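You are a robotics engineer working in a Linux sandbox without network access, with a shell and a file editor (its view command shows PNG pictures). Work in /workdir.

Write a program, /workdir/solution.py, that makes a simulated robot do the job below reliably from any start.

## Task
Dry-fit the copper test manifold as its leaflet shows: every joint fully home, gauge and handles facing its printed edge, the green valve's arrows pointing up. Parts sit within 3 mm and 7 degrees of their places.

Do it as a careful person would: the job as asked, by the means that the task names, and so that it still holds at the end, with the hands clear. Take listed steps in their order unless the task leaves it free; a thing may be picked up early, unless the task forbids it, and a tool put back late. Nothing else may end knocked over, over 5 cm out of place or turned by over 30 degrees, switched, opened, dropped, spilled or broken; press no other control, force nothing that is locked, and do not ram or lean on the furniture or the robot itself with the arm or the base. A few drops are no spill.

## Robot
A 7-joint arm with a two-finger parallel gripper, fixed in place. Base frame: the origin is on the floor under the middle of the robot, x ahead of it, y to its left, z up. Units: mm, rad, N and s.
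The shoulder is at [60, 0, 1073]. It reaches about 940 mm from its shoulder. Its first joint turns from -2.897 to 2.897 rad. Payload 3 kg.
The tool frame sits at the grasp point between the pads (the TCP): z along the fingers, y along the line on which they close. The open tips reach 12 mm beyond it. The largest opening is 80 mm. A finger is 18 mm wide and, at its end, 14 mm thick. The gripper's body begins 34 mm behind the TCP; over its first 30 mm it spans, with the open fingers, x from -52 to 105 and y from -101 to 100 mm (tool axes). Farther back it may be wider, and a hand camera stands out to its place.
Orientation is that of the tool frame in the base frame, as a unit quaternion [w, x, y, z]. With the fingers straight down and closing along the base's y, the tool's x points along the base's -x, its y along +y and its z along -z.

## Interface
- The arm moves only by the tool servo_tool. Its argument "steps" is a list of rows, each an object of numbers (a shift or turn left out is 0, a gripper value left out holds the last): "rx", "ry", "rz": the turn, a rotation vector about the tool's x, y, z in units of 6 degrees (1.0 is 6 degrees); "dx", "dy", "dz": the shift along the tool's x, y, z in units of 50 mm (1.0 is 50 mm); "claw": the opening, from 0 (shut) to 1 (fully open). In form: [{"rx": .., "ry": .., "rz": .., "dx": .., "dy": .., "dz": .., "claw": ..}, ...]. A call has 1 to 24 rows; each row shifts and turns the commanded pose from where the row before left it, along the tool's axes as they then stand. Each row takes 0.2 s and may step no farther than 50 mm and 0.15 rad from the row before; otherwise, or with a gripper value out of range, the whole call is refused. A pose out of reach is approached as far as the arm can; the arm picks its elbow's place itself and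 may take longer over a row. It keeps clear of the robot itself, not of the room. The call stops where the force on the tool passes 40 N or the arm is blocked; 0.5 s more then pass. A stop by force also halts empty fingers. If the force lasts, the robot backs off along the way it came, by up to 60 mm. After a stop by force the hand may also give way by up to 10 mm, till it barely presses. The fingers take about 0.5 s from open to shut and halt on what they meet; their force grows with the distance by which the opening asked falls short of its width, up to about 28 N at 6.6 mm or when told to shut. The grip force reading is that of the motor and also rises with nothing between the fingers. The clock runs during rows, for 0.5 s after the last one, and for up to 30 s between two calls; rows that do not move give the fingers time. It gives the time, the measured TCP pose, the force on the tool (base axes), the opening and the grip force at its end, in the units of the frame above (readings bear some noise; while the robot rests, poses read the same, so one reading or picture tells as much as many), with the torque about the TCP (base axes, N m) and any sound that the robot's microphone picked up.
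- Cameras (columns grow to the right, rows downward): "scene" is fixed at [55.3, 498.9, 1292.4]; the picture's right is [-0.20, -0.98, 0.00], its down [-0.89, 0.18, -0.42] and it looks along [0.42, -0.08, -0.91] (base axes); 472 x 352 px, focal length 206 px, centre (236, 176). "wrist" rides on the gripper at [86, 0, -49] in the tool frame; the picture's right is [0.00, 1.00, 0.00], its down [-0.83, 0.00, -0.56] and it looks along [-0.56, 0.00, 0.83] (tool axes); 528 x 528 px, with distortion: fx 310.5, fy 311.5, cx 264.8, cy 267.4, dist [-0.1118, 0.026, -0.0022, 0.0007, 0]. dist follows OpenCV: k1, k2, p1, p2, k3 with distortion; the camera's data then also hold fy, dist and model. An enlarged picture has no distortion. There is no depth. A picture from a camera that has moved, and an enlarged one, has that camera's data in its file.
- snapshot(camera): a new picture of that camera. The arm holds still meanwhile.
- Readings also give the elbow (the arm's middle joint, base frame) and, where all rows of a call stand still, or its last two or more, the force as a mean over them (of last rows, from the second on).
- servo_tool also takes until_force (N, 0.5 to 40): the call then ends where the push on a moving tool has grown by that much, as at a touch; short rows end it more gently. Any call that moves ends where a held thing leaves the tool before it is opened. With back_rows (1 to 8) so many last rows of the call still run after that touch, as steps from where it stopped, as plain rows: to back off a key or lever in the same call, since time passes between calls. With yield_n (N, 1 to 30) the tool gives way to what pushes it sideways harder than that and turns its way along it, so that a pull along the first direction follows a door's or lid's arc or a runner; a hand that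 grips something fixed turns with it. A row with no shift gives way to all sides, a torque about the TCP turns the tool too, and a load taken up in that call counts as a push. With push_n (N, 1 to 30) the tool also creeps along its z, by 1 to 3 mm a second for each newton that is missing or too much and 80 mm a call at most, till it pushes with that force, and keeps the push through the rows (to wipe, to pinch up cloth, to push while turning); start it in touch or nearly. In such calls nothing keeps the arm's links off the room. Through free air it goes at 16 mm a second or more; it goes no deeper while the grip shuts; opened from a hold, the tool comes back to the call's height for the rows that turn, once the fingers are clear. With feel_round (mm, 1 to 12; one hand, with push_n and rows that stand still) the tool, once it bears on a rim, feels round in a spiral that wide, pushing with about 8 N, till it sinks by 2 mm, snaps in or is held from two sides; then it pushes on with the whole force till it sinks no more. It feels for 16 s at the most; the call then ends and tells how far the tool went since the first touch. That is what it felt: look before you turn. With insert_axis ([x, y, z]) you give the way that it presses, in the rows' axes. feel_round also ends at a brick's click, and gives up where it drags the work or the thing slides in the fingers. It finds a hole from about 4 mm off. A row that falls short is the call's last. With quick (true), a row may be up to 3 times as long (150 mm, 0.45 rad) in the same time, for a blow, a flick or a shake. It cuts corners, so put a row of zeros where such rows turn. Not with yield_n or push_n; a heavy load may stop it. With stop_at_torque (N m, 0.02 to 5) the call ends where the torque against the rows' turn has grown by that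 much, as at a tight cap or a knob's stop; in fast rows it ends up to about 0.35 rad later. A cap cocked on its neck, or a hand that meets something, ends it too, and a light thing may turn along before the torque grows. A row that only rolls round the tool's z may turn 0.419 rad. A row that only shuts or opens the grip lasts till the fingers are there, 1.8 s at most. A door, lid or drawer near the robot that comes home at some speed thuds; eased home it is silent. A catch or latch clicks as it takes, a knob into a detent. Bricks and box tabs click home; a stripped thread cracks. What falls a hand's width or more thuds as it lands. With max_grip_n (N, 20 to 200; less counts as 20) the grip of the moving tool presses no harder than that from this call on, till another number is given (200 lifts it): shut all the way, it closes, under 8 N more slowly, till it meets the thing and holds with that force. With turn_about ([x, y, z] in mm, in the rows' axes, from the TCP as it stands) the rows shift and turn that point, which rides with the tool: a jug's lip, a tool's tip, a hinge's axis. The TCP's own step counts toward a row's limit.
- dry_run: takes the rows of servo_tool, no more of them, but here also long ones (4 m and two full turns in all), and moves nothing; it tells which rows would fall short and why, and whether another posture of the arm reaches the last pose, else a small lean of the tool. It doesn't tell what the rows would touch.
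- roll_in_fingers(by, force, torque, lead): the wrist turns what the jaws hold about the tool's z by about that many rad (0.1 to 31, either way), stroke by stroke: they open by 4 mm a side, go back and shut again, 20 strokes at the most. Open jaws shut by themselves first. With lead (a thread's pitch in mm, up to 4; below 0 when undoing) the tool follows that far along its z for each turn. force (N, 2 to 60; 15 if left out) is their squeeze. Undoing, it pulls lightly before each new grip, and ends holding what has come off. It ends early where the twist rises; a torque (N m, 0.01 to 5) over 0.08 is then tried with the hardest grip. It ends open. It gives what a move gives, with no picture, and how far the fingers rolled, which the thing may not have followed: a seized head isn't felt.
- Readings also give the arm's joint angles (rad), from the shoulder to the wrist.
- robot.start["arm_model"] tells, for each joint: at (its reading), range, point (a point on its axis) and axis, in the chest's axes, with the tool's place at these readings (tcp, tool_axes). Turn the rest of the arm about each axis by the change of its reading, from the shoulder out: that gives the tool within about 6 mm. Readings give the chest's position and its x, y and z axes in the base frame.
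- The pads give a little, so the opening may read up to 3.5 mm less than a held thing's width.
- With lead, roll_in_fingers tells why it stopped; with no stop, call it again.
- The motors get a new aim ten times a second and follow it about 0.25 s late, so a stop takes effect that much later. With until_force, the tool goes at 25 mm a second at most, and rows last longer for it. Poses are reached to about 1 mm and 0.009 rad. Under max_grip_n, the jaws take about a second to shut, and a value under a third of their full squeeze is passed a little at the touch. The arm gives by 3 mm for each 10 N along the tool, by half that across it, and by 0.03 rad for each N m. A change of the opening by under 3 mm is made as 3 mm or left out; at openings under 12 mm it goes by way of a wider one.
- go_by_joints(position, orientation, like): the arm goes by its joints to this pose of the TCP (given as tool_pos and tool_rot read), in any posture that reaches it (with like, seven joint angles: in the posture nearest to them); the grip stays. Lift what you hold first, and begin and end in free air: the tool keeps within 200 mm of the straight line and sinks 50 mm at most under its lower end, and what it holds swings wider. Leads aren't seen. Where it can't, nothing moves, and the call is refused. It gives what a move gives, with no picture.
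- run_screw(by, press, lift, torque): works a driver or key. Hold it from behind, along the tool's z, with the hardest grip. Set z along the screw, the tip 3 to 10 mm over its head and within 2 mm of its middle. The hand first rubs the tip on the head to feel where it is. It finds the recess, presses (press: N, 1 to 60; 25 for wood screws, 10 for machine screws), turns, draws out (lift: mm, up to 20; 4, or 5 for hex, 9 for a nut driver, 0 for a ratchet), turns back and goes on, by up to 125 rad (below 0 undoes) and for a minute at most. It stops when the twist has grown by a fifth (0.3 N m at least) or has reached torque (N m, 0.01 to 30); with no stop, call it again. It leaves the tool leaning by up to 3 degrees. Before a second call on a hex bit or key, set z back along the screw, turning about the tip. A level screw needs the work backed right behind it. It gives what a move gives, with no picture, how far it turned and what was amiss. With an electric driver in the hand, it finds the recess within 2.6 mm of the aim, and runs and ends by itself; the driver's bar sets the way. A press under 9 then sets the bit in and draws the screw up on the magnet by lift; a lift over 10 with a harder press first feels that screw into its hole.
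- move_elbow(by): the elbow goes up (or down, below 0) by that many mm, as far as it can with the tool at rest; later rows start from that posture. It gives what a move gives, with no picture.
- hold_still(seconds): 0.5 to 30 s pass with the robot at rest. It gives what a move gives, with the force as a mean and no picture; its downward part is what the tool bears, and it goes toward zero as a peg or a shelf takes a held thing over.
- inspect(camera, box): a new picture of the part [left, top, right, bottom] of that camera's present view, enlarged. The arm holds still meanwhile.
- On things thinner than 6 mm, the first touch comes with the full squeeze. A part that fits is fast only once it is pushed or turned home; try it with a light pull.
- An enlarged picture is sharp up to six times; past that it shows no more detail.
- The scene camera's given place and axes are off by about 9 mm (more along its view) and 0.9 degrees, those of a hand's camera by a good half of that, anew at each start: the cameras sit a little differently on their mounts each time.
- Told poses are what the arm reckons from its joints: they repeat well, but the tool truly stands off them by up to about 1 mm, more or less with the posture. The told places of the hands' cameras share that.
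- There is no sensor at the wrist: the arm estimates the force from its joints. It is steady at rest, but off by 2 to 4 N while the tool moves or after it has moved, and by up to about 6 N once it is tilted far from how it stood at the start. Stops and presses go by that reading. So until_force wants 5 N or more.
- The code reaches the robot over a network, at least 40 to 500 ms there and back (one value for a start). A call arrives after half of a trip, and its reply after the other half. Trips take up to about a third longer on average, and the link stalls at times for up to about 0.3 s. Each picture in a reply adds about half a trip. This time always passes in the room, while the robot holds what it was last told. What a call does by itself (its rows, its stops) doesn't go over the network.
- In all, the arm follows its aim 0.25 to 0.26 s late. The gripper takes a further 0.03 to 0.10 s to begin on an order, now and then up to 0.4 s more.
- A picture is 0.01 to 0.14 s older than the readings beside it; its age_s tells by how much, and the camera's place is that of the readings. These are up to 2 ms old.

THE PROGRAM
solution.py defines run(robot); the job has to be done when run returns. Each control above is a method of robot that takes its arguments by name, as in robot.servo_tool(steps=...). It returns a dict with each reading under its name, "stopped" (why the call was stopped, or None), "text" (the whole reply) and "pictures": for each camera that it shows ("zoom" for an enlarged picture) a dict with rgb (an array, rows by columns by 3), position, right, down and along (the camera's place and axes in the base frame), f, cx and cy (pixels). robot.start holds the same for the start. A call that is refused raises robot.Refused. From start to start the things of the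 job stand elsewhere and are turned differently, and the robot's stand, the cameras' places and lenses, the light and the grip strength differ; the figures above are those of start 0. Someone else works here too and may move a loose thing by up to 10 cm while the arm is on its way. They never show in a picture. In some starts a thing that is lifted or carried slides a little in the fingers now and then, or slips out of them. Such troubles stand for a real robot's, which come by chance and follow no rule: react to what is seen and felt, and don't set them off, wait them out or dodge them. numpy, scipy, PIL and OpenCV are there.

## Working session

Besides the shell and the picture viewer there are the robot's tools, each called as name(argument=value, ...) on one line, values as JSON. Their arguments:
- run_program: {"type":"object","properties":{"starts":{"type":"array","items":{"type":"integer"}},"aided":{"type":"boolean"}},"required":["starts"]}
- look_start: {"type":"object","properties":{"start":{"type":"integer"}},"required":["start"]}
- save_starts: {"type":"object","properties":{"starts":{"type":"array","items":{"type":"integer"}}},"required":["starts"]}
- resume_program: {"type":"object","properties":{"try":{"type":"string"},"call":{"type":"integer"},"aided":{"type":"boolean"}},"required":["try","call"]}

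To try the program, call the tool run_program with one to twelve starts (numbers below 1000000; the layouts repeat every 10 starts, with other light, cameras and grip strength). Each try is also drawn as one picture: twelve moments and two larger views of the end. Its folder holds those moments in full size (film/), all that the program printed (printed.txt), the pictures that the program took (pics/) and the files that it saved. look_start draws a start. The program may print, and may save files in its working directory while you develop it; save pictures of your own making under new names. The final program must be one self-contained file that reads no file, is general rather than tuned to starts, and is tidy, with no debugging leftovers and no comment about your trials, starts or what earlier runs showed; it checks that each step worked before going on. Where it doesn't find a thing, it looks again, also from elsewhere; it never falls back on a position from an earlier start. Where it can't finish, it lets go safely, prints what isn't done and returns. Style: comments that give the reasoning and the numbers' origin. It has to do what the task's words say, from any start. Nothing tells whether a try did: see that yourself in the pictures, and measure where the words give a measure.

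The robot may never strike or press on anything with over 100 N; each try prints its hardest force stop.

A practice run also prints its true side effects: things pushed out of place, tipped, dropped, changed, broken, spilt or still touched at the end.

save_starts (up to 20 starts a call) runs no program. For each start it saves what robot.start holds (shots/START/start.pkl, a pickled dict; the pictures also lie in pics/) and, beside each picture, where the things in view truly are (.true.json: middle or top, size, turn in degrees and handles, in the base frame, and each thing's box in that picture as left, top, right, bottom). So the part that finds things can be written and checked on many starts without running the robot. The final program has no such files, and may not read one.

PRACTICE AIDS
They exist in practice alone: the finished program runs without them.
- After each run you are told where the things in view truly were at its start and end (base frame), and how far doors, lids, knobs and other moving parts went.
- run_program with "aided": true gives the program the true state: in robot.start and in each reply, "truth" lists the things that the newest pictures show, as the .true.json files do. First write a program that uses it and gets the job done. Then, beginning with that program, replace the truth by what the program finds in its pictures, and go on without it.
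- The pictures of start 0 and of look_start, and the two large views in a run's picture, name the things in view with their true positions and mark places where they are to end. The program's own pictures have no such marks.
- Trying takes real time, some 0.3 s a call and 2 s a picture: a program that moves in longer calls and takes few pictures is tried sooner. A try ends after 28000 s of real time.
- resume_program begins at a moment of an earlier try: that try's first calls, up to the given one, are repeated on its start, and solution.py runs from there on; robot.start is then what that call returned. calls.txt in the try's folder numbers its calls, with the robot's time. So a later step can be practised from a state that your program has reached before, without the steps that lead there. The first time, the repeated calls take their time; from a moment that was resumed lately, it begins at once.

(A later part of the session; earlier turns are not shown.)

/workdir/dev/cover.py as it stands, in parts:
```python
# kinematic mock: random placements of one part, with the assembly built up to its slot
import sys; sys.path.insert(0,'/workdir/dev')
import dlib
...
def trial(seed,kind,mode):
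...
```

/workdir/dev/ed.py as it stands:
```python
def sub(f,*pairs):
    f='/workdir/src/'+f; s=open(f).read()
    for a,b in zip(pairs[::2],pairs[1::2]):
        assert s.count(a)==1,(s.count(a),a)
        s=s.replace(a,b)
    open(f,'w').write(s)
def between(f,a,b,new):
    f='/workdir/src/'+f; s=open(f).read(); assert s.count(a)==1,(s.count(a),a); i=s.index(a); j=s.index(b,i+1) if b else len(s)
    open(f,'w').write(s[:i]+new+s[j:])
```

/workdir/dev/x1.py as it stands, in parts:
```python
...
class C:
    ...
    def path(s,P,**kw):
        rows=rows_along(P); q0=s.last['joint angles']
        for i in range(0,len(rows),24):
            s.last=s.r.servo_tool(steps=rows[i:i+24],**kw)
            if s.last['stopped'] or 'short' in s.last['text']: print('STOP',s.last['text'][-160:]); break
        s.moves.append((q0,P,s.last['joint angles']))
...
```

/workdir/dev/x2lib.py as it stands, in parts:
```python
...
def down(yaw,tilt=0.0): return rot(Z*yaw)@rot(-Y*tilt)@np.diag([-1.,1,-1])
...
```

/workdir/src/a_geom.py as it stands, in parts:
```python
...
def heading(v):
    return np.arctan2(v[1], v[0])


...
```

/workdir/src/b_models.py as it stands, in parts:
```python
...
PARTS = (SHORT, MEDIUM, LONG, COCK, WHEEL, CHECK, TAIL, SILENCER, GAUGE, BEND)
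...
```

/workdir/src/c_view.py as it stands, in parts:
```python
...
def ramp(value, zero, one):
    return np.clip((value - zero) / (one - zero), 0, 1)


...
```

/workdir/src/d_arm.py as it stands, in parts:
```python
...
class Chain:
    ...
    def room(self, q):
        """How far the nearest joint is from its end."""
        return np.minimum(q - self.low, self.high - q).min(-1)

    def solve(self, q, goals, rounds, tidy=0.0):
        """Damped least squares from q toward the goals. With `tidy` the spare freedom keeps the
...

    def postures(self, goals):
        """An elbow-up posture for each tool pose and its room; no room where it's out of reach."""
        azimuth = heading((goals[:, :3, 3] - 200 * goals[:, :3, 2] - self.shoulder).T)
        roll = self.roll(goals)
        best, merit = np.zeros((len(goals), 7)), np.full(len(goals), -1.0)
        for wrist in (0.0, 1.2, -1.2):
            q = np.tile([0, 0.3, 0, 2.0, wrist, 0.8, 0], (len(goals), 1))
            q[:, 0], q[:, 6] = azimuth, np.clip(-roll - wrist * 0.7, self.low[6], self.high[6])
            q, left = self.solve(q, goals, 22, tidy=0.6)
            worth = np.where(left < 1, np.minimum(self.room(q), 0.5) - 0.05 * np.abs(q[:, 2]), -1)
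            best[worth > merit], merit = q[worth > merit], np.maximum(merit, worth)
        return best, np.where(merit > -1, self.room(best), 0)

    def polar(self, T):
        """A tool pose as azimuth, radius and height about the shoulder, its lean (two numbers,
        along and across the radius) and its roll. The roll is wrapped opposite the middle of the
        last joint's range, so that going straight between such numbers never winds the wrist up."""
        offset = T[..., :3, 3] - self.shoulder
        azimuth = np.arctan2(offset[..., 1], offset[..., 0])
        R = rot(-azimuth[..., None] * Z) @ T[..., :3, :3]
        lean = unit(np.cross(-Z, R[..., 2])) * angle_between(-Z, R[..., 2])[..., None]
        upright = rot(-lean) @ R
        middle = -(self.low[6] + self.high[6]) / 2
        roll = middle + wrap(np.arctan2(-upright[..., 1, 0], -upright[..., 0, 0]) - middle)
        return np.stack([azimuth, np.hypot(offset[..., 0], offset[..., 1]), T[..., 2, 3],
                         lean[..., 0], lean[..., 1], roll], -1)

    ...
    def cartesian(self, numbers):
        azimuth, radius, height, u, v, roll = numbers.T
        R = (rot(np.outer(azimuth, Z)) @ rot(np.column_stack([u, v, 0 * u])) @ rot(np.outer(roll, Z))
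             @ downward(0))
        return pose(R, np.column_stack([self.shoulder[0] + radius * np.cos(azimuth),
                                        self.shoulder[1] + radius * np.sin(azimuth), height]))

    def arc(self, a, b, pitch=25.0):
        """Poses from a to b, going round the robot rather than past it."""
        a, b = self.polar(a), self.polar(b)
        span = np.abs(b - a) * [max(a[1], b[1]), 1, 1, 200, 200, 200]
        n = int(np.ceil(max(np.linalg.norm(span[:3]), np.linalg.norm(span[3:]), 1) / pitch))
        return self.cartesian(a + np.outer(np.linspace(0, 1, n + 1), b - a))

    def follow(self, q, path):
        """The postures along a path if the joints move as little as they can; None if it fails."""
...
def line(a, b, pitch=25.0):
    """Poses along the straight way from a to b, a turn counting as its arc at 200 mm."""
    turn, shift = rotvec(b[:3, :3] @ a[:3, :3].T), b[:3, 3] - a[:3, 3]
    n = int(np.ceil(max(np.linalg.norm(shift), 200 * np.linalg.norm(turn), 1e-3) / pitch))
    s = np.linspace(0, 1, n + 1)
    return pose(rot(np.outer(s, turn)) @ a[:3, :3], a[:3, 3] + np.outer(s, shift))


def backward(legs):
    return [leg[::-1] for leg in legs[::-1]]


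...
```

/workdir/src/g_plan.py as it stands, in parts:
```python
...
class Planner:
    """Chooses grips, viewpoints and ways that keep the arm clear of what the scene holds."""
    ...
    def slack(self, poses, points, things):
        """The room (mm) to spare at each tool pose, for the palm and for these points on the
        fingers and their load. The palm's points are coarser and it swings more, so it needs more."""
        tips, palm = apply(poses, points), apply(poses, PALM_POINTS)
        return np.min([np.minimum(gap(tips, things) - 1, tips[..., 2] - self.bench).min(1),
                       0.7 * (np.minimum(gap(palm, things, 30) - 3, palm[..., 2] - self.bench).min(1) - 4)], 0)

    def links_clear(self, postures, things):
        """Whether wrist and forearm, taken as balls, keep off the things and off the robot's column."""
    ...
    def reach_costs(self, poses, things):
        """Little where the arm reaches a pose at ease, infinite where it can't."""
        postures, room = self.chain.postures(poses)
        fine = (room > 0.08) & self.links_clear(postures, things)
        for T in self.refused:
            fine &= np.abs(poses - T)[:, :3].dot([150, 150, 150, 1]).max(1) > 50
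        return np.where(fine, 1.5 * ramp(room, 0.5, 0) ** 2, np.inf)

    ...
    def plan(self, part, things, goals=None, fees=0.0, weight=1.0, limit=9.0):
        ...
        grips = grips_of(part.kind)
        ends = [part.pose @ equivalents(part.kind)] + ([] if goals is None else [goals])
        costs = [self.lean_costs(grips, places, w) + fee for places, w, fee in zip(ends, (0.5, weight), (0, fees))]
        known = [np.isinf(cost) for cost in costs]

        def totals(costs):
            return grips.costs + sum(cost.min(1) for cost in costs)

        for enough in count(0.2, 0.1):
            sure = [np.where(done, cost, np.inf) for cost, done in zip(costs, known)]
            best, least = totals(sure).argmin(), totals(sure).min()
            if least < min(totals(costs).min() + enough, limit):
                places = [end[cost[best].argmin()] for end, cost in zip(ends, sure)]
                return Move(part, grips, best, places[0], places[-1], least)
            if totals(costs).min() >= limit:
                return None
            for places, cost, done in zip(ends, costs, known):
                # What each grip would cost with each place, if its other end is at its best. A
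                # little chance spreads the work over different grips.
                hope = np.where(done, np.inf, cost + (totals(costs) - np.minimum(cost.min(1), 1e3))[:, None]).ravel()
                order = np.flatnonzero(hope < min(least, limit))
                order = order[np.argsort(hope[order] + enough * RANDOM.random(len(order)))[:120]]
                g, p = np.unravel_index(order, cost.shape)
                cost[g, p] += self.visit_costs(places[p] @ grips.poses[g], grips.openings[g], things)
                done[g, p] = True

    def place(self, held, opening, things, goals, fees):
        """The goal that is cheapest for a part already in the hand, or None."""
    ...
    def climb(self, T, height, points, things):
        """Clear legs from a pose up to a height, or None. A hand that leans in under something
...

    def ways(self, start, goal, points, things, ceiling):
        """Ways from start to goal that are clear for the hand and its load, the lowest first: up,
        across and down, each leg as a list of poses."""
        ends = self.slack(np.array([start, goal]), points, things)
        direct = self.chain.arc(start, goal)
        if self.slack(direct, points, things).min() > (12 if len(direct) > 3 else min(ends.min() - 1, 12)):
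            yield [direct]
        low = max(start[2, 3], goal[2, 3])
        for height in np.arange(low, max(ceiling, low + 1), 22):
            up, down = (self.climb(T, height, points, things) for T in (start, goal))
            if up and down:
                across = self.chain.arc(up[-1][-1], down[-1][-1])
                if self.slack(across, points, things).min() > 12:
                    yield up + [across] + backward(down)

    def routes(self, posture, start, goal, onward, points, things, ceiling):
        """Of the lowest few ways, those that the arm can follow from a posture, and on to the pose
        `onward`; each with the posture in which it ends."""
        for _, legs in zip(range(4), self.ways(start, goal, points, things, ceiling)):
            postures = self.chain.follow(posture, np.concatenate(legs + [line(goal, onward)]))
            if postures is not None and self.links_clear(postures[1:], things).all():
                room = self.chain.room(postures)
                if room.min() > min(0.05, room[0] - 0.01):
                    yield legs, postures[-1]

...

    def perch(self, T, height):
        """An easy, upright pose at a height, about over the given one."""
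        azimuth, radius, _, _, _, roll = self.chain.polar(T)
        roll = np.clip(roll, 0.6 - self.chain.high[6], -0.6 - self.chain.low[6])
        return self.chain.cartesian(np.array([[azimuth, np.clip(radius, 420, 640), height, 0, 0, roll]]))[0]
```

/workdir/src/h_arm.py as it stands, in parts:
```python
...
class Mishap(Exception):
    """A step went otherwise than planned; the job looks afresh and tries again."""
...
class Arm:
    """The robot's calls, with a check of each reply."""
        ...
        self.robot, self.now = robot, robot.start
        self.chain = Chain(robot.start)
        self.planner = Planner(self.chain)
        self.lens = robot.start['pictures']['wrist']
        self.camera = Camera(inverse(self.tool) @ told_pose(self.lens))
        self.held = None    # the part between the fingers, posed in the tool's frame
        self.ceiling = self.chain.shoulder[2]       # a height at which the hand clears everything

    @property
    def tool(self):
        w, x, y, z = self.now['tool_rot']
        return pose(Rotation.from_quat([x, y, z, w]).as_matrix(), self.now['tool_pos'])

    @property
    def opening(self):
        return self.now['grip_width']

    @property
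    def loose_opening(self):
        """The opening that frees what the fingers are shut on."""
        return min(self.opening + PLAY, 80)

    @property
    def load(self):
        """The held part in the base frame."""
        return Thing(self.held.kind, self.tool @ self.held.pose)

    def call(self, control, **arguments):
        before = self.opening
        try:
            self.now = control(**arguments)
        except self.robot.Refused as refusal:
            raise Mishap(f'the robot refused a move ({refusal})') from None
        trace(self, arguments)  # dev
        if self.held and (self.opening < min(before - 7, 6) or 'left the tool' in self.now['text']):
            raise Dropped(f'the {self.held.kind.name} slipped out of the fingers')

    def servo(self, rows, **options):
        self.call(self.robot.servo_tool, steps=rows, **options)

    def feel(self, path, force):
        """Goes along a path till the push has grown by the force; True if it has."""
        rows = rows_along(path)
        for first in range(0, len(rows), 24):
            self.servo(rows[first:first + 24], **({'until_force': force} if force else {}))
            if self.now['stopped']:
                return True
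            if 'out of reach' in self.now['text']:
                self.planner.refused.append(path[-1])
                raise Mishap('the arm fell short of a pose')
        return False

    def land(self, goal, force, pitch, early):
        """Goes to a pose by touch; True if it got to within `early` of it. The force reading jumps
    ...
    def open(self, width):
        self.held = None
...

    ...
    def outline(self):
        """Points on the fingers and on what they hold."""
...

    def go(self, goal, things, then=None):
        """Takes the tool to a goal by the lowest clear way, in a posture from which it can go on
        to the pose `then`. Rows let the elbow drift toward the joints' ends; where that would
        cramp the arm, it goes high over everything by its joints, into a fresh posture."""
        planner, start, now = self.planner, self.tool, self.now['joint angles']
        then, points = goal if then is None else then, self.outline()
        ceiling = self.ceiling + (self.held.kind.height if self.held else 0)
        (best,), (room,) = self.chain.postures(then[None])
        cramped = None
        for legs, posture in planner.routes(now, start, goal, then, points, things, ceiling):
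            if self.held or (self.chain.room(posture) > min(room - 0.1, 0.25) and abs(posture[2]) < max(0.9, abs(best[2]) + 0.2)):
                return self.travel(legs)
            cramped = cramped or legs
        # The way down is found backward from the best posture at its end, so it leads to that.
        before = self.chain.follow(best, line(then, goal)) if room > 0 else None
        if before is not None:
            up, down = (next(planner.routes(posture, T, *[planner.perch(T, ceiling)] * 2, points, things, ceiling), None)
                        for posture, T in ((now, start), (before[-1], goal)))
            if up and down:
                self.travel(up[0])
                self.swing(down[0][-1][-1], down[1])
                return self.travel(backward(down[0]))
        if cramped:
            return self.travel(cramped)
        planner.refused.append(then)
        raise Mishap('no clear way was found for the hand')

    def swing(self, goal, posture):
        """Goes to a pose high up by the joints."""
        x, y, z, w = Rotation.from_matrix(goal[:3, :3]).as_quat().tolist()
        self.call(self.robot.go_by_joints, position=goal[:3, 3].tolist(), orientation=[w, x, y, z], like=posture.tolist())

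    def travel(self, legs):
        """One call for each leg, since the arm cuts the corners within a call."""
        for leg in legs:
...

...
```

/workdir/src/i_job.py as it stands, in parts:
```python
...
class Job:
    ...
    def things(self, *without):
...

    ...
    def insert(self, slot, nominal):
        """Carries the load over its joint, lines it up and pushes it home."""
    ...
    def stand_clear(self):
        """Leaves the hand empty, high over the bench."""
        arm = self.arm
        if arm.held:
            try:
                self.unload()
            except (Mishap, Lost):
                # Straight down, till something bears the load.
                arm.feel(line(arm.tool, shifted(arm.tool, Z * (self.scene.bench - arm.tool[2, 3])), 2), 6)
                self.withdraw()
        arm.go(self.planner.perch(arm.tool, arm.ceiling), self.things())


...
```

```bash
cd /workdir; cat dev/ed.py; cat > dev/e1.py <<'EOF'
import sys; sys.path.insert(0,'/workdir/dev')
from ed import *
between('d_arm', "    def postures(self, goals):", "    def polar(self, T):", '''    def ease(self, q):
        """A posture's room up to 0.5, less something for an elbow far to the side and for a wrist
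        that is turned over, from where the fingers can't be set upright."""
        elbow, wrist = np.abs(q[..., 2]), np.abs(q[..., 4])
        return np.minimum(self.room(q), 0.5) - 0.04 * elbow - 0.3 * np.maximum(elbow - 0.9, 0) - 0.4 * np.maximum(wrist - 1.7, 0)

    def postures(self, goals):
        """Three elbow-up postures for each tool pose, the easiest first, and their ease, which
        is -1 where the pose is out of reach."""
        q = np.tile([0, 0.3, 0, 2.0, 0, 0.8, 0], (len(goals), 3, 1))
        q[..., 0] = heading((goals[:, :3, 3] - 200 * goals[:, :3, 2] - self.shoulder).T)[:, None]
        q[..., 4] = 0, 1.2, -1.2
        q[..., 6] = np.clip(-self.roll(goals)[:, None] - 0.7 * q[..., 4], self.low[6], self.high[6])
        q, left = self.solve(q.reshape(-1, 7), goals.repeat(3, 0), 22, tidy=0.6)
        ease = np.where((left < 1) & (self.room(q) > 0.08), self.ease(q), -1)
        order = np.argsort(-ease.reshape(-1, 3), 1) + 3 * np.arange(len(goals))[:, None]
        return q[order], ease[order]

''')
sub('g_plan','''        postures, room = self.chain.postures(poses)
        fine = (room > 0.08) & self.links_clear(postures, things)
''','''        postures, ease = (values[:, 0] for values in self.chain.postures(poses))
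        fine = (ease > 0) & self.links_clear(postures, things)
''','np.where(fine, 1.5 * ramp(room, 0.5, 0) ** 2, np.inf)','np.where(fine, 1.5 * ramp(ease, 0.5, 0) ** 2, np.inf)',
'''        low = max(start[2, 3], goal[2, 3])
        for height in np.arange(low, max(ceiling, low + 1), 22):
''','''        for height in np.arange(min(start[2, 3], goal[2, 3], ceiling - 30) + 25, ceiling + 25, 28):
''',
'''        """Of the lowest few ways, those that the arm can follow from a posture, and on to the pose
        `onward`; each with the posture in which it ends."""
        for _, legs in zip(range(4), self.ways(start, goal, points, things, ceiling)):
''','''        """Of the lowest few ways, those that the arm can follow from a posture, and on to the pose
        `onward`; each with the posture in which it ends."""
        for _, legs in zip(range(6), self.ways(start, goal, points, things, ceiling)):
''')
s=open('/workdir/src/g_plan.py').read()
i=s.index('    def perch(self')
s=s[:i]+'''    def way_up(self, posture, T, points, things, ceiling):
        """A route from a pose to one high over the bench, and its last posture, or None. It ends
        upright if it can; a hand that still leans hangs lower, so it goes higher."""
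        azimuth, radius, _, u, v, roll = self.chain.polar(T)
        easy = np.clip(roll, 0.6 - self.chain.high[6], -0.6 - self.chain.low[6])
        for keep, farthest, turn in ((0, 640, easy), (0.5, 560, roll), (1, 480, roll), (0, 520, easy / 2), (1.4, 480, roll)):
            height = ceiling + 80 * min(keep * np.hypot(u, v), 1)
            top = self.chain.cartesian(np.array([[azimuth, np.clip(radius, 420, farthest), height, keep * u, keep * v, turn]]))[0]
            for route in self.routes(posture, T, top, top, points, things, ceiling):
                return route
'''
open('/workdir/src/g_plan.py','w').write(s)
between('h_arm','    def go(self, goal','    def swing(self','''    @property
    def headroom(self):
        """The height at which the hand and its load clear everything."""
        return self.ceiling + (self.held.kind.height if self.held else 0)

    def go(self, goal, things, then=None):
        """Takes the tool to a goal by the lowest clear way, in a posture from which it can go on
        to the pose `then`. Rows let the elbow drift toward the joints' ends; where that would
        cramp the arm, it goes high over everything by its joints, into a fresh posture."""
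        planner, start, now = self.planner, self.tool, self.now['joint angles']
        then, points = goal if then is None else then, self.outline()
        (fresh,), (ease,) = self.chain.postures(then[None])
        cramped = []
        for legs, posture in planner.routes(now, start, goal, then, points, things, self.headroom):
            if self.chain.ease(posture) > min(ease[0] - 0.1, 0.08 if self.held else 0.22):
                return self.travel(legs)
            cramped.append((self.chain.ease(posture), legs))
        # The way down is found backward from a good posture at its end, so it leads to that.
        up = planner.way_up(now, start, points, things, self.headroom)
        for posture in fresh[ease > 0] if up else ():
            before = self.chain.follow(posture, line(then, goal))
            if before is not None and (down := planner.way_up(before[-1], goal, points, things, self.headroom)):
                self.travel(up[0])
                self.swing(down[0][-1][-1], down[1])
                return self.travel(backward(down[0]))
        if cramped:
            return self.travel(max(cramped, key=lambda route: route[0])[1])
        planner.refused.append(then)
        raise Mishap('no clear way was found for the hand')

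    def rise(self, things):
        """Takes the hand up over everything."""
        up = self.planner.way_up(self.now['joint angles'], self.tool, self.outline(), things, self.headroom)
        if up is None:
            raise Mishap('no clear way was found for the hand')
        self.travel(up[0])

''')
sub('i_job','arm.go(self.planner.perch(arm.tool, arm.ceiling), self.things())','arm.rise(self.things())')
EOF
python dev/e1.py; grep -n "postures(" src/*.py dev/*.py | grep -v "def "; export OMP_NUM_THREADS=1 OPENBLAS_NUM_THREADS=1; (timeout 500 python dev/cover.py 0 10 cock:lie bend:lie > /tmp/c1.txt 2>&1 &) ; timeout 500 python dev/cover.py 0 10 gauge:lie wheel:lie > /tmp/c2.txt 2>&1; sleep 5; cat /tmp/c1.txt /tmp/c2.txt
```

```text
def sub(f,*pairs):
    f='/workdir/src/'+f; s=open(f).read()
    for a,b in zip(pairs[::2],pairs[1::2]):
        assert s.count(a)==1,(s.count(a),a)
        s=s.replace(a,b)
    open(f,'w').write(s)
def between(f,a,b,new):
    f='/workdir/src/'+f; s=open(f).read(); assert s.count(a)==1,(s.count(a),a); i=s.index(a); j=s.index(b,i+1) if b else len(s)
    open(f,'w').write(s[:i]+new+s[j:])
src/g_plan.py:110:        postures, room = self.chain.postures(poses)
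src/h_arm.py:110:        (best,), (room,) = self.chain.postures(then[None])
dev/e1.py:22:sub('g_plan','''        postures, room = self.chain.postures(poses)
dev/e1.py:24:''','''        postures, ease = (values[:, 0] for values in self.chain.postures(poses))
dev/e1.py:63:        (fresh,), (ease,) = self.chain.postures(then[None])
dev/v.py:21:        b,room=self.chain.postures(then[None]); bf=self.chain.follow(b[0],line(then,goal)); print('    best',b,room,bf is not None)
dev/x1.py:16:        q,room=s.ch.postures(T[None]); x,y,z,w=Rotation.from_matrix(T[:3,:3]).as_quat()
   1 False [-444, 38] a4.7/21/49-45 F0.1/28/0-0 !no clear way was found F0.2/28/0-0 !no clear way was found F0.2/28/0-0 !no clear way was found F0.2/28/0-0 !no clear way was found F0.2/28/0-0 !no clear way was found F0.3/21/0-0 !no clear way was found
   1 False [-336, 111] NONE NONE
   7 True [-191, 83] early a1.2/50/11-11 a2.4/50/23-67 F0.4/50/0-0
   9 True [196, 98] early a1.4/50/0-0 F2.8/50/45-49 !no clear way was found
gauge:lie 9 of 10 moves 16 28 s
   1 True [-336, 111] a4.1/9/15-15 a4.3/21/57-33 F0.8/21/12-11
wheel:lie 10 of 10 moves 14 24 sTraceback (most recent call last):
  File "/workdir/dev/e1.py", line 3, in <module>
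    between('d_arm', "    def postures(self, goals):", "    def polar(self, T):", '''    def ease(self, q):
    ~~~~~~~^^^^^^^^^^^^^^^^^^^^^^^^^^^^^^^^^^^^^^^^^^^^^^^^^^^^^^^^^^^^^^^^^^^^^^^^^^^^^^^^^^^^^^^^^^^^^^^^
            """A posture's room up to 0.5, less something for an elbow far to the side and for a wrist
            ^^^^^^^^^^^^^^^^^^^^^^^^^^^^^^^^^^^^^^^^^^^^^^^^^^^^^^^^^^^^^^^^^^^^^^^^^^^^^^^^^^^^^^^^^^
    ...<15 lines>...
    
    
    ''')
    ^^^^
  File "/workdir/dev/ed.py", line 8, in between
    f='/workdir/src/'+f; s=open(f).read(); assert s.count(a)==1,(s.count(a),a); i=s.index(a); j=s.index(b,i+1) if b else len(s)
                           ~~~~^^^
FileNotFoundError: [Errno 2] No such file or directory: '/workdir/src/d_arm'
```

```bash
cd /workdir; pkill -f cover.py; sed -i "s#f='/workdir/src/'+f;#f='/workdir/src/'+f.replace('.py','')+'.py';#" dev/ed.py; python dev/e1.py && export OMP_NUM_THREADS=1 OPENBLAS_NUM_THREADS=1 && { (timeout 500 python dev/cover.py 0 10 cock:lie bend:lie > /tmp/c1.txt 2>&1 &) ; timeout 500 python dev/cover.py 0 10 gauge:lie wheel:lie silencer:lie > /tmp/c2.txt 2>&1; while pgrep -f cover.py >/dev/null; do sleep 2; done; cat /tmp/c1.txt /tmp/c2.txt; }
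```

```text
   5 True [-204, -225] F5.8/46/18-79 !no clear way was found F5.8/21/14-79 !no clear way was found !no clear way was found !no clear way was found F0.7/21/0-0
   9 True [384, -235] a5.0/21/14-79 !no clear way was found a3.8/60/19-19 F6.4/21/14-79
cock:lie 10 of 10 moves 19 41 s
   0 True [-455, 60] F5.0/20/45-45 !no clear way was found
   1 False [-444, 38] NONE NONE
   3 True [71, -210] F4.6/20/45-45 !no clear way was found
   4 True [-26, -84] a2.6/20/11-11 F4.8/20/45-45 !no clear way was found
   5 True [-204, -225] F5.7/20/45-45 !no clear way was found
   6 False [-151, -107] early NONE NONE
   8 True [-123, -205] a2.0/20/0-0 F4.2/20/45-45 !no clear way was found
bend:lie 8 of 10 moves 11 26 s
   1 False [-336, 111] NONE NONE
   7 True [-191, 83] early a1.2/50/11-11 a2.6/50/23-67 F0.1/22/0-0
gauge:lie 9 of 10 moves 17 21 s
   1 True [-336, 111] a4.1/9/15-15 a4.3/21/57-33 F0.8/21/12-11
wheel:lie 10 of 10 moves 14 20 s
   1 False [-444, 38] NONE NONE
   4 False [36, 93] NONE NONE
silencer:lie 8 of 10 moves 10 36 s
```

```bash
cd /workdir; cat > dev/v.py <<'EOF'
import sys; sys.path.insert(0,'/workdir/dev')
from cover import *
import cover
np.set_printoptions(precision=2,suppress=True,linewidth=200)
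def show(pl,tag,q,start,goal,then,points,things,ceiling):
    out=[]
    for _,legs in zip(range(6),pl.ways(start,goal,points,things,ceiling)):
        path=np.concatenate(legs+[line(goal,then)]); P=pl.chain.follow(q,path)
        if P is None:
            n=max([k for k in range(1,len(path)) if pl.chain.follow(q,path[:k]) is not None],default=0); out.append(f'stuck{n}/{[len(l) for l in legs]} {pl.chain.follow(q,path[:n])[-1] if n else ""}')
        else: out.append(f'{pl.links_clear(P[1:],things).all()} {pl.chain.room(P).min():.2f} {pl.chain.room(P)[0]:.2f}')
    print('   ',tag,len(out),out[:2])
ow=Planner.way_up
def wu(self,q,T,points,things,ceiling):
    r=ow(self,q,T,points,things,ceiling)
    if r is None:
        print('  WAYUP',self.chain.polar(T),np.array(q),'slack',self.slack(T[None],points,things))
        azimuth, radius, _, u, v, roll = self.chain.polar(T)
        top = self.chain.cartesian(np.array([[azimuth, np.clip(radius, 420, 640), ceiling, 0,0,roll]]))[0]
        show(self,'up',q,T,top,top,points,things,ceiling)
    return r
Planner.way_up=wu
og=Arm.go
def go(self,goal,things,then=None):
    try: return og(self,goal,things,then)
    except Mishap as e:
        pl,start,points=self.planner,self.tool,self.outline(); then=goal if then is None else then; q=self.now['joint angles']
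        print(' FAIL held',bool(self.held),'start',self.chain.polar(start),'goal',self.chain.polar(goal),'q',q)
        show(pl,'dir',q,start,goal,then,points,things,self.headroom)
        b,room=self.chain.postures(then[None]); print('    best',b[0,0],room,[self.chain.follow(x,line(then,goal)) is not None for x in b[0]])
        raise e
Arm.go=go
for a in sys.argv[1:]:
    seed,name,mode=a.split(':'); k=[k for k in PARTS if name in k.name][0]; print(seed,k.name,trial(int(seed),k,mode))
EOF
export OMP_NUM_THREADS=1 OPENBLAS_NUM_THREADS=1; python dev/v.py 0:bend:lie 3:bend:lie 5:cock:lie 9:cock:lie | cut -c1-330
```

```text
  WAYUP [  1.37 800.35 795.22   0.68  -0.38  -2.08] [1.16 1.11 0.17 1.16 0.89 0.78 1.3 ] slack [10.22]
    up 6 ['False 0.03 0.62', 'False 0.02 0.62']
  WAYUP [  1.37 800.35 795.22   0.68  -0.38  -2.08] [1.2  1.11 0.11 1.16 0.95 0.8  1.28] slack [10.22]
    up 6 ['False 0.04 0.62', 'False 0.03 0.62']
  WAYUP [  0.69 625.34 960.12  -0.08   0.78   3.24] [ 0.65  1.07  0.15  0.68 -0.17  2.18 -3.19] slack [9.12]
    up 1 ['stuck4/[2, 6, 8, 2, 2] [ 0.66  1.1   0.14  0.56 -0.17  2.27 -3.2 ]']
0 return bend (True, [[-455, 60], 'F5.0/20/45-45', '!no clear way was found'])
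  WAYUP [  0.16 614.78 963.82   0.12   0.78   2.99] [ 0.12  0.95 -0.    0.88  0.1   2.09 -3.01] slack [9.13]
    up 1 ['stuck6/[2, 6, 8, 2, 2] [ 0.12  0.98  0.    0.66  0.11  2.28 -2.99]']
3 return bend (True, [[71, -210], 'F4.6/20/45-45', '!no clear way was found'])
5 ball cock (True, [[-204, -225], 'F5.8/46/18-79'])
  WAYUP [ -0.71 333.98 817.68  -0.    -0.24  -0.64] [-0.49  0.17  0.05  2.7   2.09 -0.09 -1.18] slack [27.3]
    up 6 ['stuck1/[12] [-0.5   0.17  0.06  2.7   2.09 -0.09 -1.18]', 'stuck3/[2, 2, 11, 2, 2] [-0.5   0.17  0.06  2.7   2.09 -0.09 -1.18]']
  WAYUP [ -0.71 333.98 817.68  -0.    -0.24  -0.64] [-0.7   0.09 -0.01  3.04  0.01 -0.23  0.64] slack [27.3]
    up 6 ['False 0.00 0.00', 'stuck3/[2, 2, 11, 2, 2] [-0.7   0.09 -0.01  3.04  0.01 -0.23  0.64]']
 FAIL held False start [ -0.78 466.32 874.66   0.     0.31   3.14] goal [ -0.71 333.98 817.68  -0.    -0.24  -0.64] q [-0.36  0.26 -0.42  2.28  0.13  0.94 -3.24]
    dir 6 ['False 0.12 0.41', 'stuck37/[2, 2, 32, 2, 2] [-0.97 -0.01 -0.03  2.95 -1.14 -0.07  1.51]']
    best [-0.2   0.45 -0.29  2.54  2.4   0.09 -1.48] [[ 0.17  0.13 -0.14]] [True, True, True]
9 ball cock (True, [[384, -235], 'a5.0/21/14-79', '!no clear way was found', 'a3.8/60/19-19', 'F6.4/21/14-79'])
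```

```bash
cd /workdir; cat > dev/e1.py <<'EOF'
import sys; sys.path.insert(0,'/workdir/dev')
from ed import *
sub('d_arm','0.4 * np.maximum(wrist - 1.7, 0)','0.8 * np.maximum(wrist - 1.7, 0)')
between('g_plan','    def ways(self','    def routes(self','''    def passable(self, path, points, things):
        """Whether a path leaves 12 mm to spare; at its ends there may be less, if that soon grows."""
        slack, steps = self.slack(path, points, things), np.arange(len(path))
        need = np.minimum(max(slack[0], 4) - 1.5 + steps, max(slack[-1], 4) - 1.5 + steps[::-1])
        return (slack > np.minimum(need, 12)).all()

    def ways(self, start, goal, points, things, ceiling):
        """Ways from start to goal that are clear for the hand and its load, the lowest first: up,
        across and down, each leg as a list of poses."""
        direct = self.chain.arc(start, goal)
        if len(direct) < 3 or self.passable(direct, points, things):
            yield [direct]
        for height in np.arange(min(start[2, 3], goal[2, 3], ceiling - 30) + 25, ceiling + 25, 28):
            up, down = (self.climb(T, height, points, things) for T in (start, goal))
            if up and down:
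                across = self.chain.arc(up[-1][-1], down[-1][-1])
                if self.passable(across, points, things):
                    yield up + [across] + backward(down)

''')
EOF
python dev/e1.py; export OMP_NUM_THREADS=1 OPENBLAS_NUM_THREADS=1; python dev/v.py 0:bend:lie 3:bend:lie 4:bend:lie 8:bend:lie 9:cock:lie 9:gauge:lie| cut -c1-330
```

```text
  WAYUP [  0.69 625.34 960.12  -0.08   0.78   3.24] [ 0.47  1.16  0.68  0.64 -0.56  2.25 -3.05] slack [9.12]
    up 1 ['stuck4/[2, 6, 8, 2, 2] [ 0.52  1.19  0.66  0.5  -0.57  2.33 -3.09]']
0 return bend (True, [[-455, 60], 'F5.0/20/45-45', '!no clear way was found'])
3 return bend (True, [[71, -210], 'F4.6/20/45-45'])
  WAYUP [  0.85 624.27 959.75   0.05   0.78   3.08] [ 0.87  1.06 -0.1   0.7   0.1   2.17 -3.11] slack [9.11]
    up 2 ['stuck4/[2, 4, 8, 2, 2] [ 0.87  1.07 -0.09  0.62  0.11  2.23 -3.11]', 'stuck4/[2, 6, 8, 2, 2] [ 0.86  1.08 -0.09  0.6   0.11  2.25 -3.11]']
4 return bend (True, [[-26, -84], 'a2.6/20/11-11', 'F4.8/20/45-45', '!no clear way was found'])
8 return bend (True, [[-123, -205], 'a2.0/20/0-0', 'F4.2/20/45-45'])
  WAYUP [ -0.71 333.98 817.68  -0.    -0.24  -0.64] [-0.7   0.09 -0.01  3.04  0.01 -0.23  0.64] slack [27.3]
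    up 6 ['False 0.00 0.00', 'stuck3/[2, 2, 11, 2, 2] [-0.7   0.09 -0.01  3.04  0.01 -0.23  0.64]']
 FAIL held False start [ -0.88 456.51 874.66   0.13   0.28   2.72] goal [ -0.71 333.98 817.68  -0.    -0.24  -0.64] q [-0.4   0.23 -0.51  2.33  0.29  0.92 -2.97]
    dir 6 ['False 0.14 0.68', 'stuck32/[2, 2, 29, 2, 2] [-0.72 -0.05 -0.08  3.03 -0.26 -0.07  0.7 ]']
    best [-0.71  0.45 -0.    2.89  0.   -0.44  0.64] [[ 0.13 -0.11 -0.29]] [True, True, True]
9 ball cock (True, [[384, -235], 'a5.7/21/14-79', '!no clear way was found', 'a3.8/60/19-19', 'F6.4/21/14-79'])
9 gauge (True, [[196, 98], 'early', 'a1.4/50/0-0', 'F2.8/50/45-49'])
```

```bash
cd /workdir; sed -i "s/        show(self,'up',q,T,top,top,points,things,ceiling)/        show(self,'up',q,T,top,top,points,things,ceiling); print('    direct',self.slack(self.chain.arc(T,top),points,things), [(t.kind.name,round(self.slack(T[None],points,[t])[0],1)) for t in things if self.slack(T[None],points,[t])[0]<14])/" dev/v.py; export OMP_NUM_THREADS=1 OPENBLAS_NUM_THREADS=1; python dev/v.py 0:bend:lie 4:bend:lie | cut -c1-330; grep -n "def gap" -A14 src/*.py | head -60
```

```text
  WAYUP [  0.69 625.34 960.12  -0.08   0.78   3.24] [ 0.47  1.16  0.68  0.64 -0.56  2.25 -3.05] slack [9.12]
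    up 1 ['stuck4/[2, 6, 8, 2, 2] [ 0.52  1.19  0.66  0.5  -0.57  2.33 -3.09]']
    direct [ 9.12  9.18 10.6   9.94 14.37 34.11 53.76 64.59] [('leaflet', np.float64(9.1))]
0 return bend (True, [[-455, 60], 'F5.0/20/45-45', '!no clear way was found'])
  WAYUP [  0.85 624.27 959.75   0.05   0.78   3.08] [ 0.87  1.06 -0.11  0.7   0.11  2.17 -3.12] slack [9.11]
    up 2 ['stuck4/[2, 4, 8, 2, 2] [ 0.87  1.07 -0.1   0.62  0.11  2.23 -3.11]', 'stuck4/[2, 6, 8, 2, 2] [ 0.87  1.08 -0.1   0.6   0.11  2.25 -3.11]']
    direct [ 9.11  9.15 10.6   9.94 14.37 34.11 53.76 64.59] [('leaflet', np.float64(9.1))]
4 return bend (True, [[-26, -84], 'a2.6/20/11-11', 'F4.8/20/45-45', '!no clear way was found'])
src/a_geom.py:225:    def gap(self, xyz, apron=20, pitch=2):
src/a_geom.py-226-        """The distance again, but quick for many points, given as three rows: within the apron
src/a_geom.py-227-        it's read from a grid, and farther off it's taken to the bounding box."""
src/a_geom.py-228-        xyz = xyz - np.float32(self.centre[:, None])
src/a_geom.py-229-        gap = (np.abs(xyz) - np.float32(self.half[:, None])).max(0)
src/a_geom.py-230-        near = np.flatnonzero(gap < apron)
src/a_geom.py-231-        if len(self.solids) == 1:
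src/a_geom.py-232-            gap[near] = self.distance(xyz[:, near].T + self.centre)
src/a_geom.py-233-        elif len(near):
src/a_geom.py-234-            corner = self.half + apron
src/a_geom.py-235-            if self.grid is None:
src/a_geom.py-236-                nodes = np.moveaxis(np.indices((2 * corner / pitch).astype(int) + 2), 0, -1)
src/a_geom.py-237-                self.grid = np.array([self.distance(self.centre - corner + pitch * layer) for layer in nodes])
src/a_geom.py-238-            gap[near] = ndimage.map_coordinates(self.grid, (xyz[:, near] + corner[:, None]) / pitch, order=1)
src/a_geom.py-239-        return gap
--
src/b_models.py:75:def gap(points, things, within=20):
src/b_models.py-76-    """How far each point is from the nearest of these things; it's right up to `within`, at least."""
src/b_models.py-77-    xyz = np.ascontiguousarray(points.reshape(-1, 3).T, np.float32)
src/b_models.py-78-    least, low, high = np.full(xyz.shape[1], np.inf, np.float32), xyz.min(1), xyz.max(1)
src/b_models.py-79-    for thing in things:
src/b_models.py-80-        if np.linalg.norm(np.clip(thing.centre, low, high) - thing.centre) < thing.kind.shape.reach + within:
src/b_models.py-81-            into = np.float32(inverse(thing.pose))
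src/b_models.py-82-            np.minimum(least, thing.kind.shape.gap(into[:3, :3] @ xyz + into[:3, 3:]), out=least)
src/b_models.py-83-    return least.reshape(points.shape[:-1])
src/b_models.py-84-
src/b_models.py-85-
src/b_models.py-86-def end_to_end(length):
src/b_models.py-87-    """The last resort for a part that lies tight along something."""
src/b_models.py-88-    return Site((-7, 0, length / 2), (7, 0, length / 2), length, 2.5, across=Z)
src/b_models.py-89-
```

```bash
cd /workdir; cat > dev/e1.py <<'EOF'
import sys; sys.path.insert(0,'/workdir/dev')
from ed import *
between('g_plan','    def passable(self','    def routes(self','''    def passable(self, path, points, things, margin):
        """Whether a path leaves the margin to spare; at its ends there may be less, if that soon grows."""
        slack, steps = self.slack(path, points, things), np.arange(len(path))
        need = np.minimum(max(slack[0], 4) - 1.5 + steps, max(slack[-1], 4) - 1.5 + steps[::-1])
        return (slack > np.minimum(need, margin)).all()

    def ways(self, start, goal, points, things, ceiling):
        """Ways from start to goal that are clear for the hand and its load, the lowest first: up,
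        across and down, each leg as a list of poses. Tight ways come last."""
        direct = self.chain.arc(start, goal)
        for margin in (12, 6):
            if len(direct) < 3 or self.passable(direct, points, things, margin):
                yield [direct]
            for height in np.arange(min(start[2, 3], goal[2, 3], ceiling - 30) + 25, ceiling + 25, 28):
                up, down = (self.climb(T, height, points, things) for T in (start, goal))
                if up and down:
                    across = self.chain.arc(up[-1][-1], down[-1][-1])
                    if self.passable(across, points, things, margin):
                        yield up + [across] + backward(down)

''')
sub('g_plan','''        for enough in count(0.2, 0.1):
''','''        for enough in np.arange(0.2, 6, 0.1):
''','''                done[g, p] = True
''','''                done[g, p] = True
        return None
''')
EOF
python dev/e1.py; grep -n "count" src/*.py | grep -v '"""\|#' | head; export OMP_NUM_THREADS=1 OPENBLAS_NUM_THREADS=1; { (timeout 550 python dev/cover.py 0 10 check:lie check:upside > /tmp/c1.txt 2>&1 &) ; timeout 550 python dev/cover.py 0 10 bend:lie tail:lie short:lie medium:lie long:lie > /tmp/c2.txt 2>&1; while pgrep -f cover.py >/dev/null; do sleep 2; done; cat /tmp/c1.txt /tmp/c2.txt; }
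```

```text
src/a_geom.py:2:from itertools import count
src/e_search.py:102:        counts = (colours != GREY) & (colours != ANY)
src/e_search.py:104:        return np.array([(seen & counts).sum(), (fit * (seen & counts)).sum()]) / max(counts.sum(), 8)
src/f_scene.py:32:    counts, *bins = np.histogram2d(*tints.T, 60, [[-0.15, 0.15]] * 2)
src/f_scene.py:33:    best = np.unravel_index(ndimage.gaussian_filter(counts, 1.5).argmax(), counts.shape)
   1 False [-444, 38] NONE NONE
   2 False [208, -175] a3.8/58/4-11 a1.9/26/11-11 a1.8/26/11-11 a1.8/26/11-11 a1.8/26/11-11 a1.8/26/11-11 a1.8/26/11-11
   3 True [71, -210] F4.5/21/45-45 !no clear way was found F0.3/21/0-0
   4 False [36, 93] NONE NONE
check:lie 7 of 10 moves 19 198 s
   2 True [-192, 60] a4.1/21/67-23 F4.4/26/34-56 !no clear way was found
   3 True [71, -210] a2.8/21/67-23 a3.9/26/22-68 F0.3/26/11-11
   4 True [36, 93] early a0.9/21/23-22 a2.9/21/67-23 F4.5/21/45-45 !no clear way was found F0.3/21/0-0
   6 True [-151, -107] a3.2/21/67-23 F4.2/21/45-45 !no clear way was found F0.3/21/0-0
   9 False [384, -235] a0.4/26/11-11 a0.5/26/11-11 a0.5/26/11-11 a0.5/26/11-11 a0.5/26/11-11 a0.5/26/11-11 a0.5/26/11-11
check:upside 9 of 10 moves 29 104 s
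   1 False [-444, 38] NONE NONE
   6 False [-151, -107] early NONE NONE
bend:lie 8 of 10 moves 11 22 s
   1 False [-444, 38] NONE NONE
   4 False [36, 93] NONE NONE
tail:lie 8 of 10 moves 10 49 s
   1 False [-336, 111] NONE NONE
short:lie 9 of 10 moves 11 39 s
   1 False [-336, 111] NONE NONE
   6 True [-127, -105] F3.8/16/45-45 !no clear way was found
   8 False [-63, -105] NONE NONE
medium:lie 8 of 10 moves 10 21 s
long:lie 10 of 10 moves 10 21 s
```

```bash
cd /workdir; export OMP_NUM_THREADS=1 OPENBLAS_NUM_THREADS=1; (python dev/v.py 3:check:lie 6:medium:lie | cut -c1-330 > /tmp/c1.txt &); python dev/v.py 2:check:upside 6:check:upside | cut -c1-330;  while pgrep -f dev/v.py >/dev/null; do sleep 1; done; cat /tmp/c1.txt
```

```text
  WAYUP [  0.04 561.51 886.98   0.03   0.98   3.11] [-0.    0.97  0.04  1.09 -0.    2.06 -3.1 ] slack [9.29]
    up 6 ['False 0.37 0.55', 'False 0.26 0.55']
    direct [ 9.29  9.17  9.73  9.34  9.21 10.74 22.55 47.99 73.22] [('leaflet', np.float64(9.3))]
2 check valve (True, [[-192, 60], 'a4.1/21/67-23', 'F4.4/26/34-56', '!no clear way was found'])
  WAYUP [  1.07 585.52 930.55  -0.41  -0.67  -0.54] [ 1.87  0.52 -0.51  2.14  1.69 -0.37 -0.85] slack [11.17]
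    up 6 ['stuck2/[9] [ 1.54  0.44 -0.22  1.94  2.16 -0.49 -1.48]', 'stuck6/[2, 2, 8, 2, 2] [ 1.46  0.4  -0.15  1.89  2.26 -0.54 -1.63]']
    direct [ 11.17  20.69  37.11  52.09  61.08  76.77  90.41  97.31 113.82] [('wheel valve', np.float64(11.2))]
 FAIL held True start [  1.74 566.11 793.4   -0.77   0.13   1.4 ] goal [  1.07 585.52 930.55  -0.41  -0.67  -0.54] q [ 1.43  0.79  0.57  1.85 -1.17  1.35 -0.47]
    dir 6 ['stuck31/[2, 8, 19, 3, 2] [ 0.86  0.19  0.2   2.28 -1.68  0.4   2.05]', 'stuck33/[2, 9, 19, 4, 2] [ 0.84  0.18  0.22  2.28 -1.66  0.4   2.04]']
    best [ 1.83  0.6  -0.48  2.25  1.22 -0.38 -0.32] [[ 0.17 -1.   -1.  ]] [True, False, False]
6 check valve (True, [[-151, -107], 'a3.2/21/67-23', 'F4.2/21/45-45', '!no clear way was found', 'F0.3/26/11-11'])
  WAYUP [  0.31 570.61 931.65  -0.42  -0.66  -0.57] [ 1.24  0.53 -0.64  2.17  1.76 -0.34 -0.85] slack [11.17]
    up 6 ['stuck2/[9] [ 0.84  0.41 -0.27  2.    2.14 -0.49 -1.42]', 'stuck6/[2, 2, 8, 2, 2] [ 0.78  0.37 -0.23  1.94  2.26 -0.54 -1.59]']
    direct [ 11.17  20.69  37.11  52.09  51.3   62.73  76.05  95.04 113.82] [('wheel valve', np.float64(11.2))]
 FAIL held True start [  0.36 347.92 794.5   -0.77  -0.14   1.75] goal [  0.31 570.61 931.65  -0.42  -0.66  -0.57] q [ 1.29  0.31 -0.65  2.7  -1.15  0.66 -0.36]
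    dir 6 ['stuck29/[2, 7, 21, 2, 2] [ 1.11  0.23 -0.83  2.34 -1.59  0.27  1.99]', 'stuck32/[2, 8, 21, 3, 2] [ 1.1   0.17 -0.82  2.33 -1.54  0.28  2.02]']
    best [ 1.11  0.58 -0.5   2.29  1.24 -0.4  -0.3 ] [[ 0.16 -1.   -1.  ]] [True, False, False]
3 check valve (True, [[71, -210], 'F4.5/21/45-45', '!no clear way was found', 'F0.3/21/0-0'])
  WAYUP [  1.12 570.32 881.05   0.51  -0.59   0.71] [ 0.35  0.66  0.45  2.07 -1.82 -0.45  0.76] slack [24.49]
    up 6 ['stuck2/[9] [ 0.58  0.56  0.25  1.96 -2.07 -0.53  1.16]', 'stuck6/[2, 2, 8, 2, 2] [ 0.64  0.51  0.2   1.92 -2.16 -0.57  1.3 ]']
    direct [24.49 38.62 48.83 70.25 68.55 66.53 64.55 65.24 73.22] []
6 medium riser (True, [[-127, -105], 'F3.8/16/45-45', '!no clear way was found'])
```

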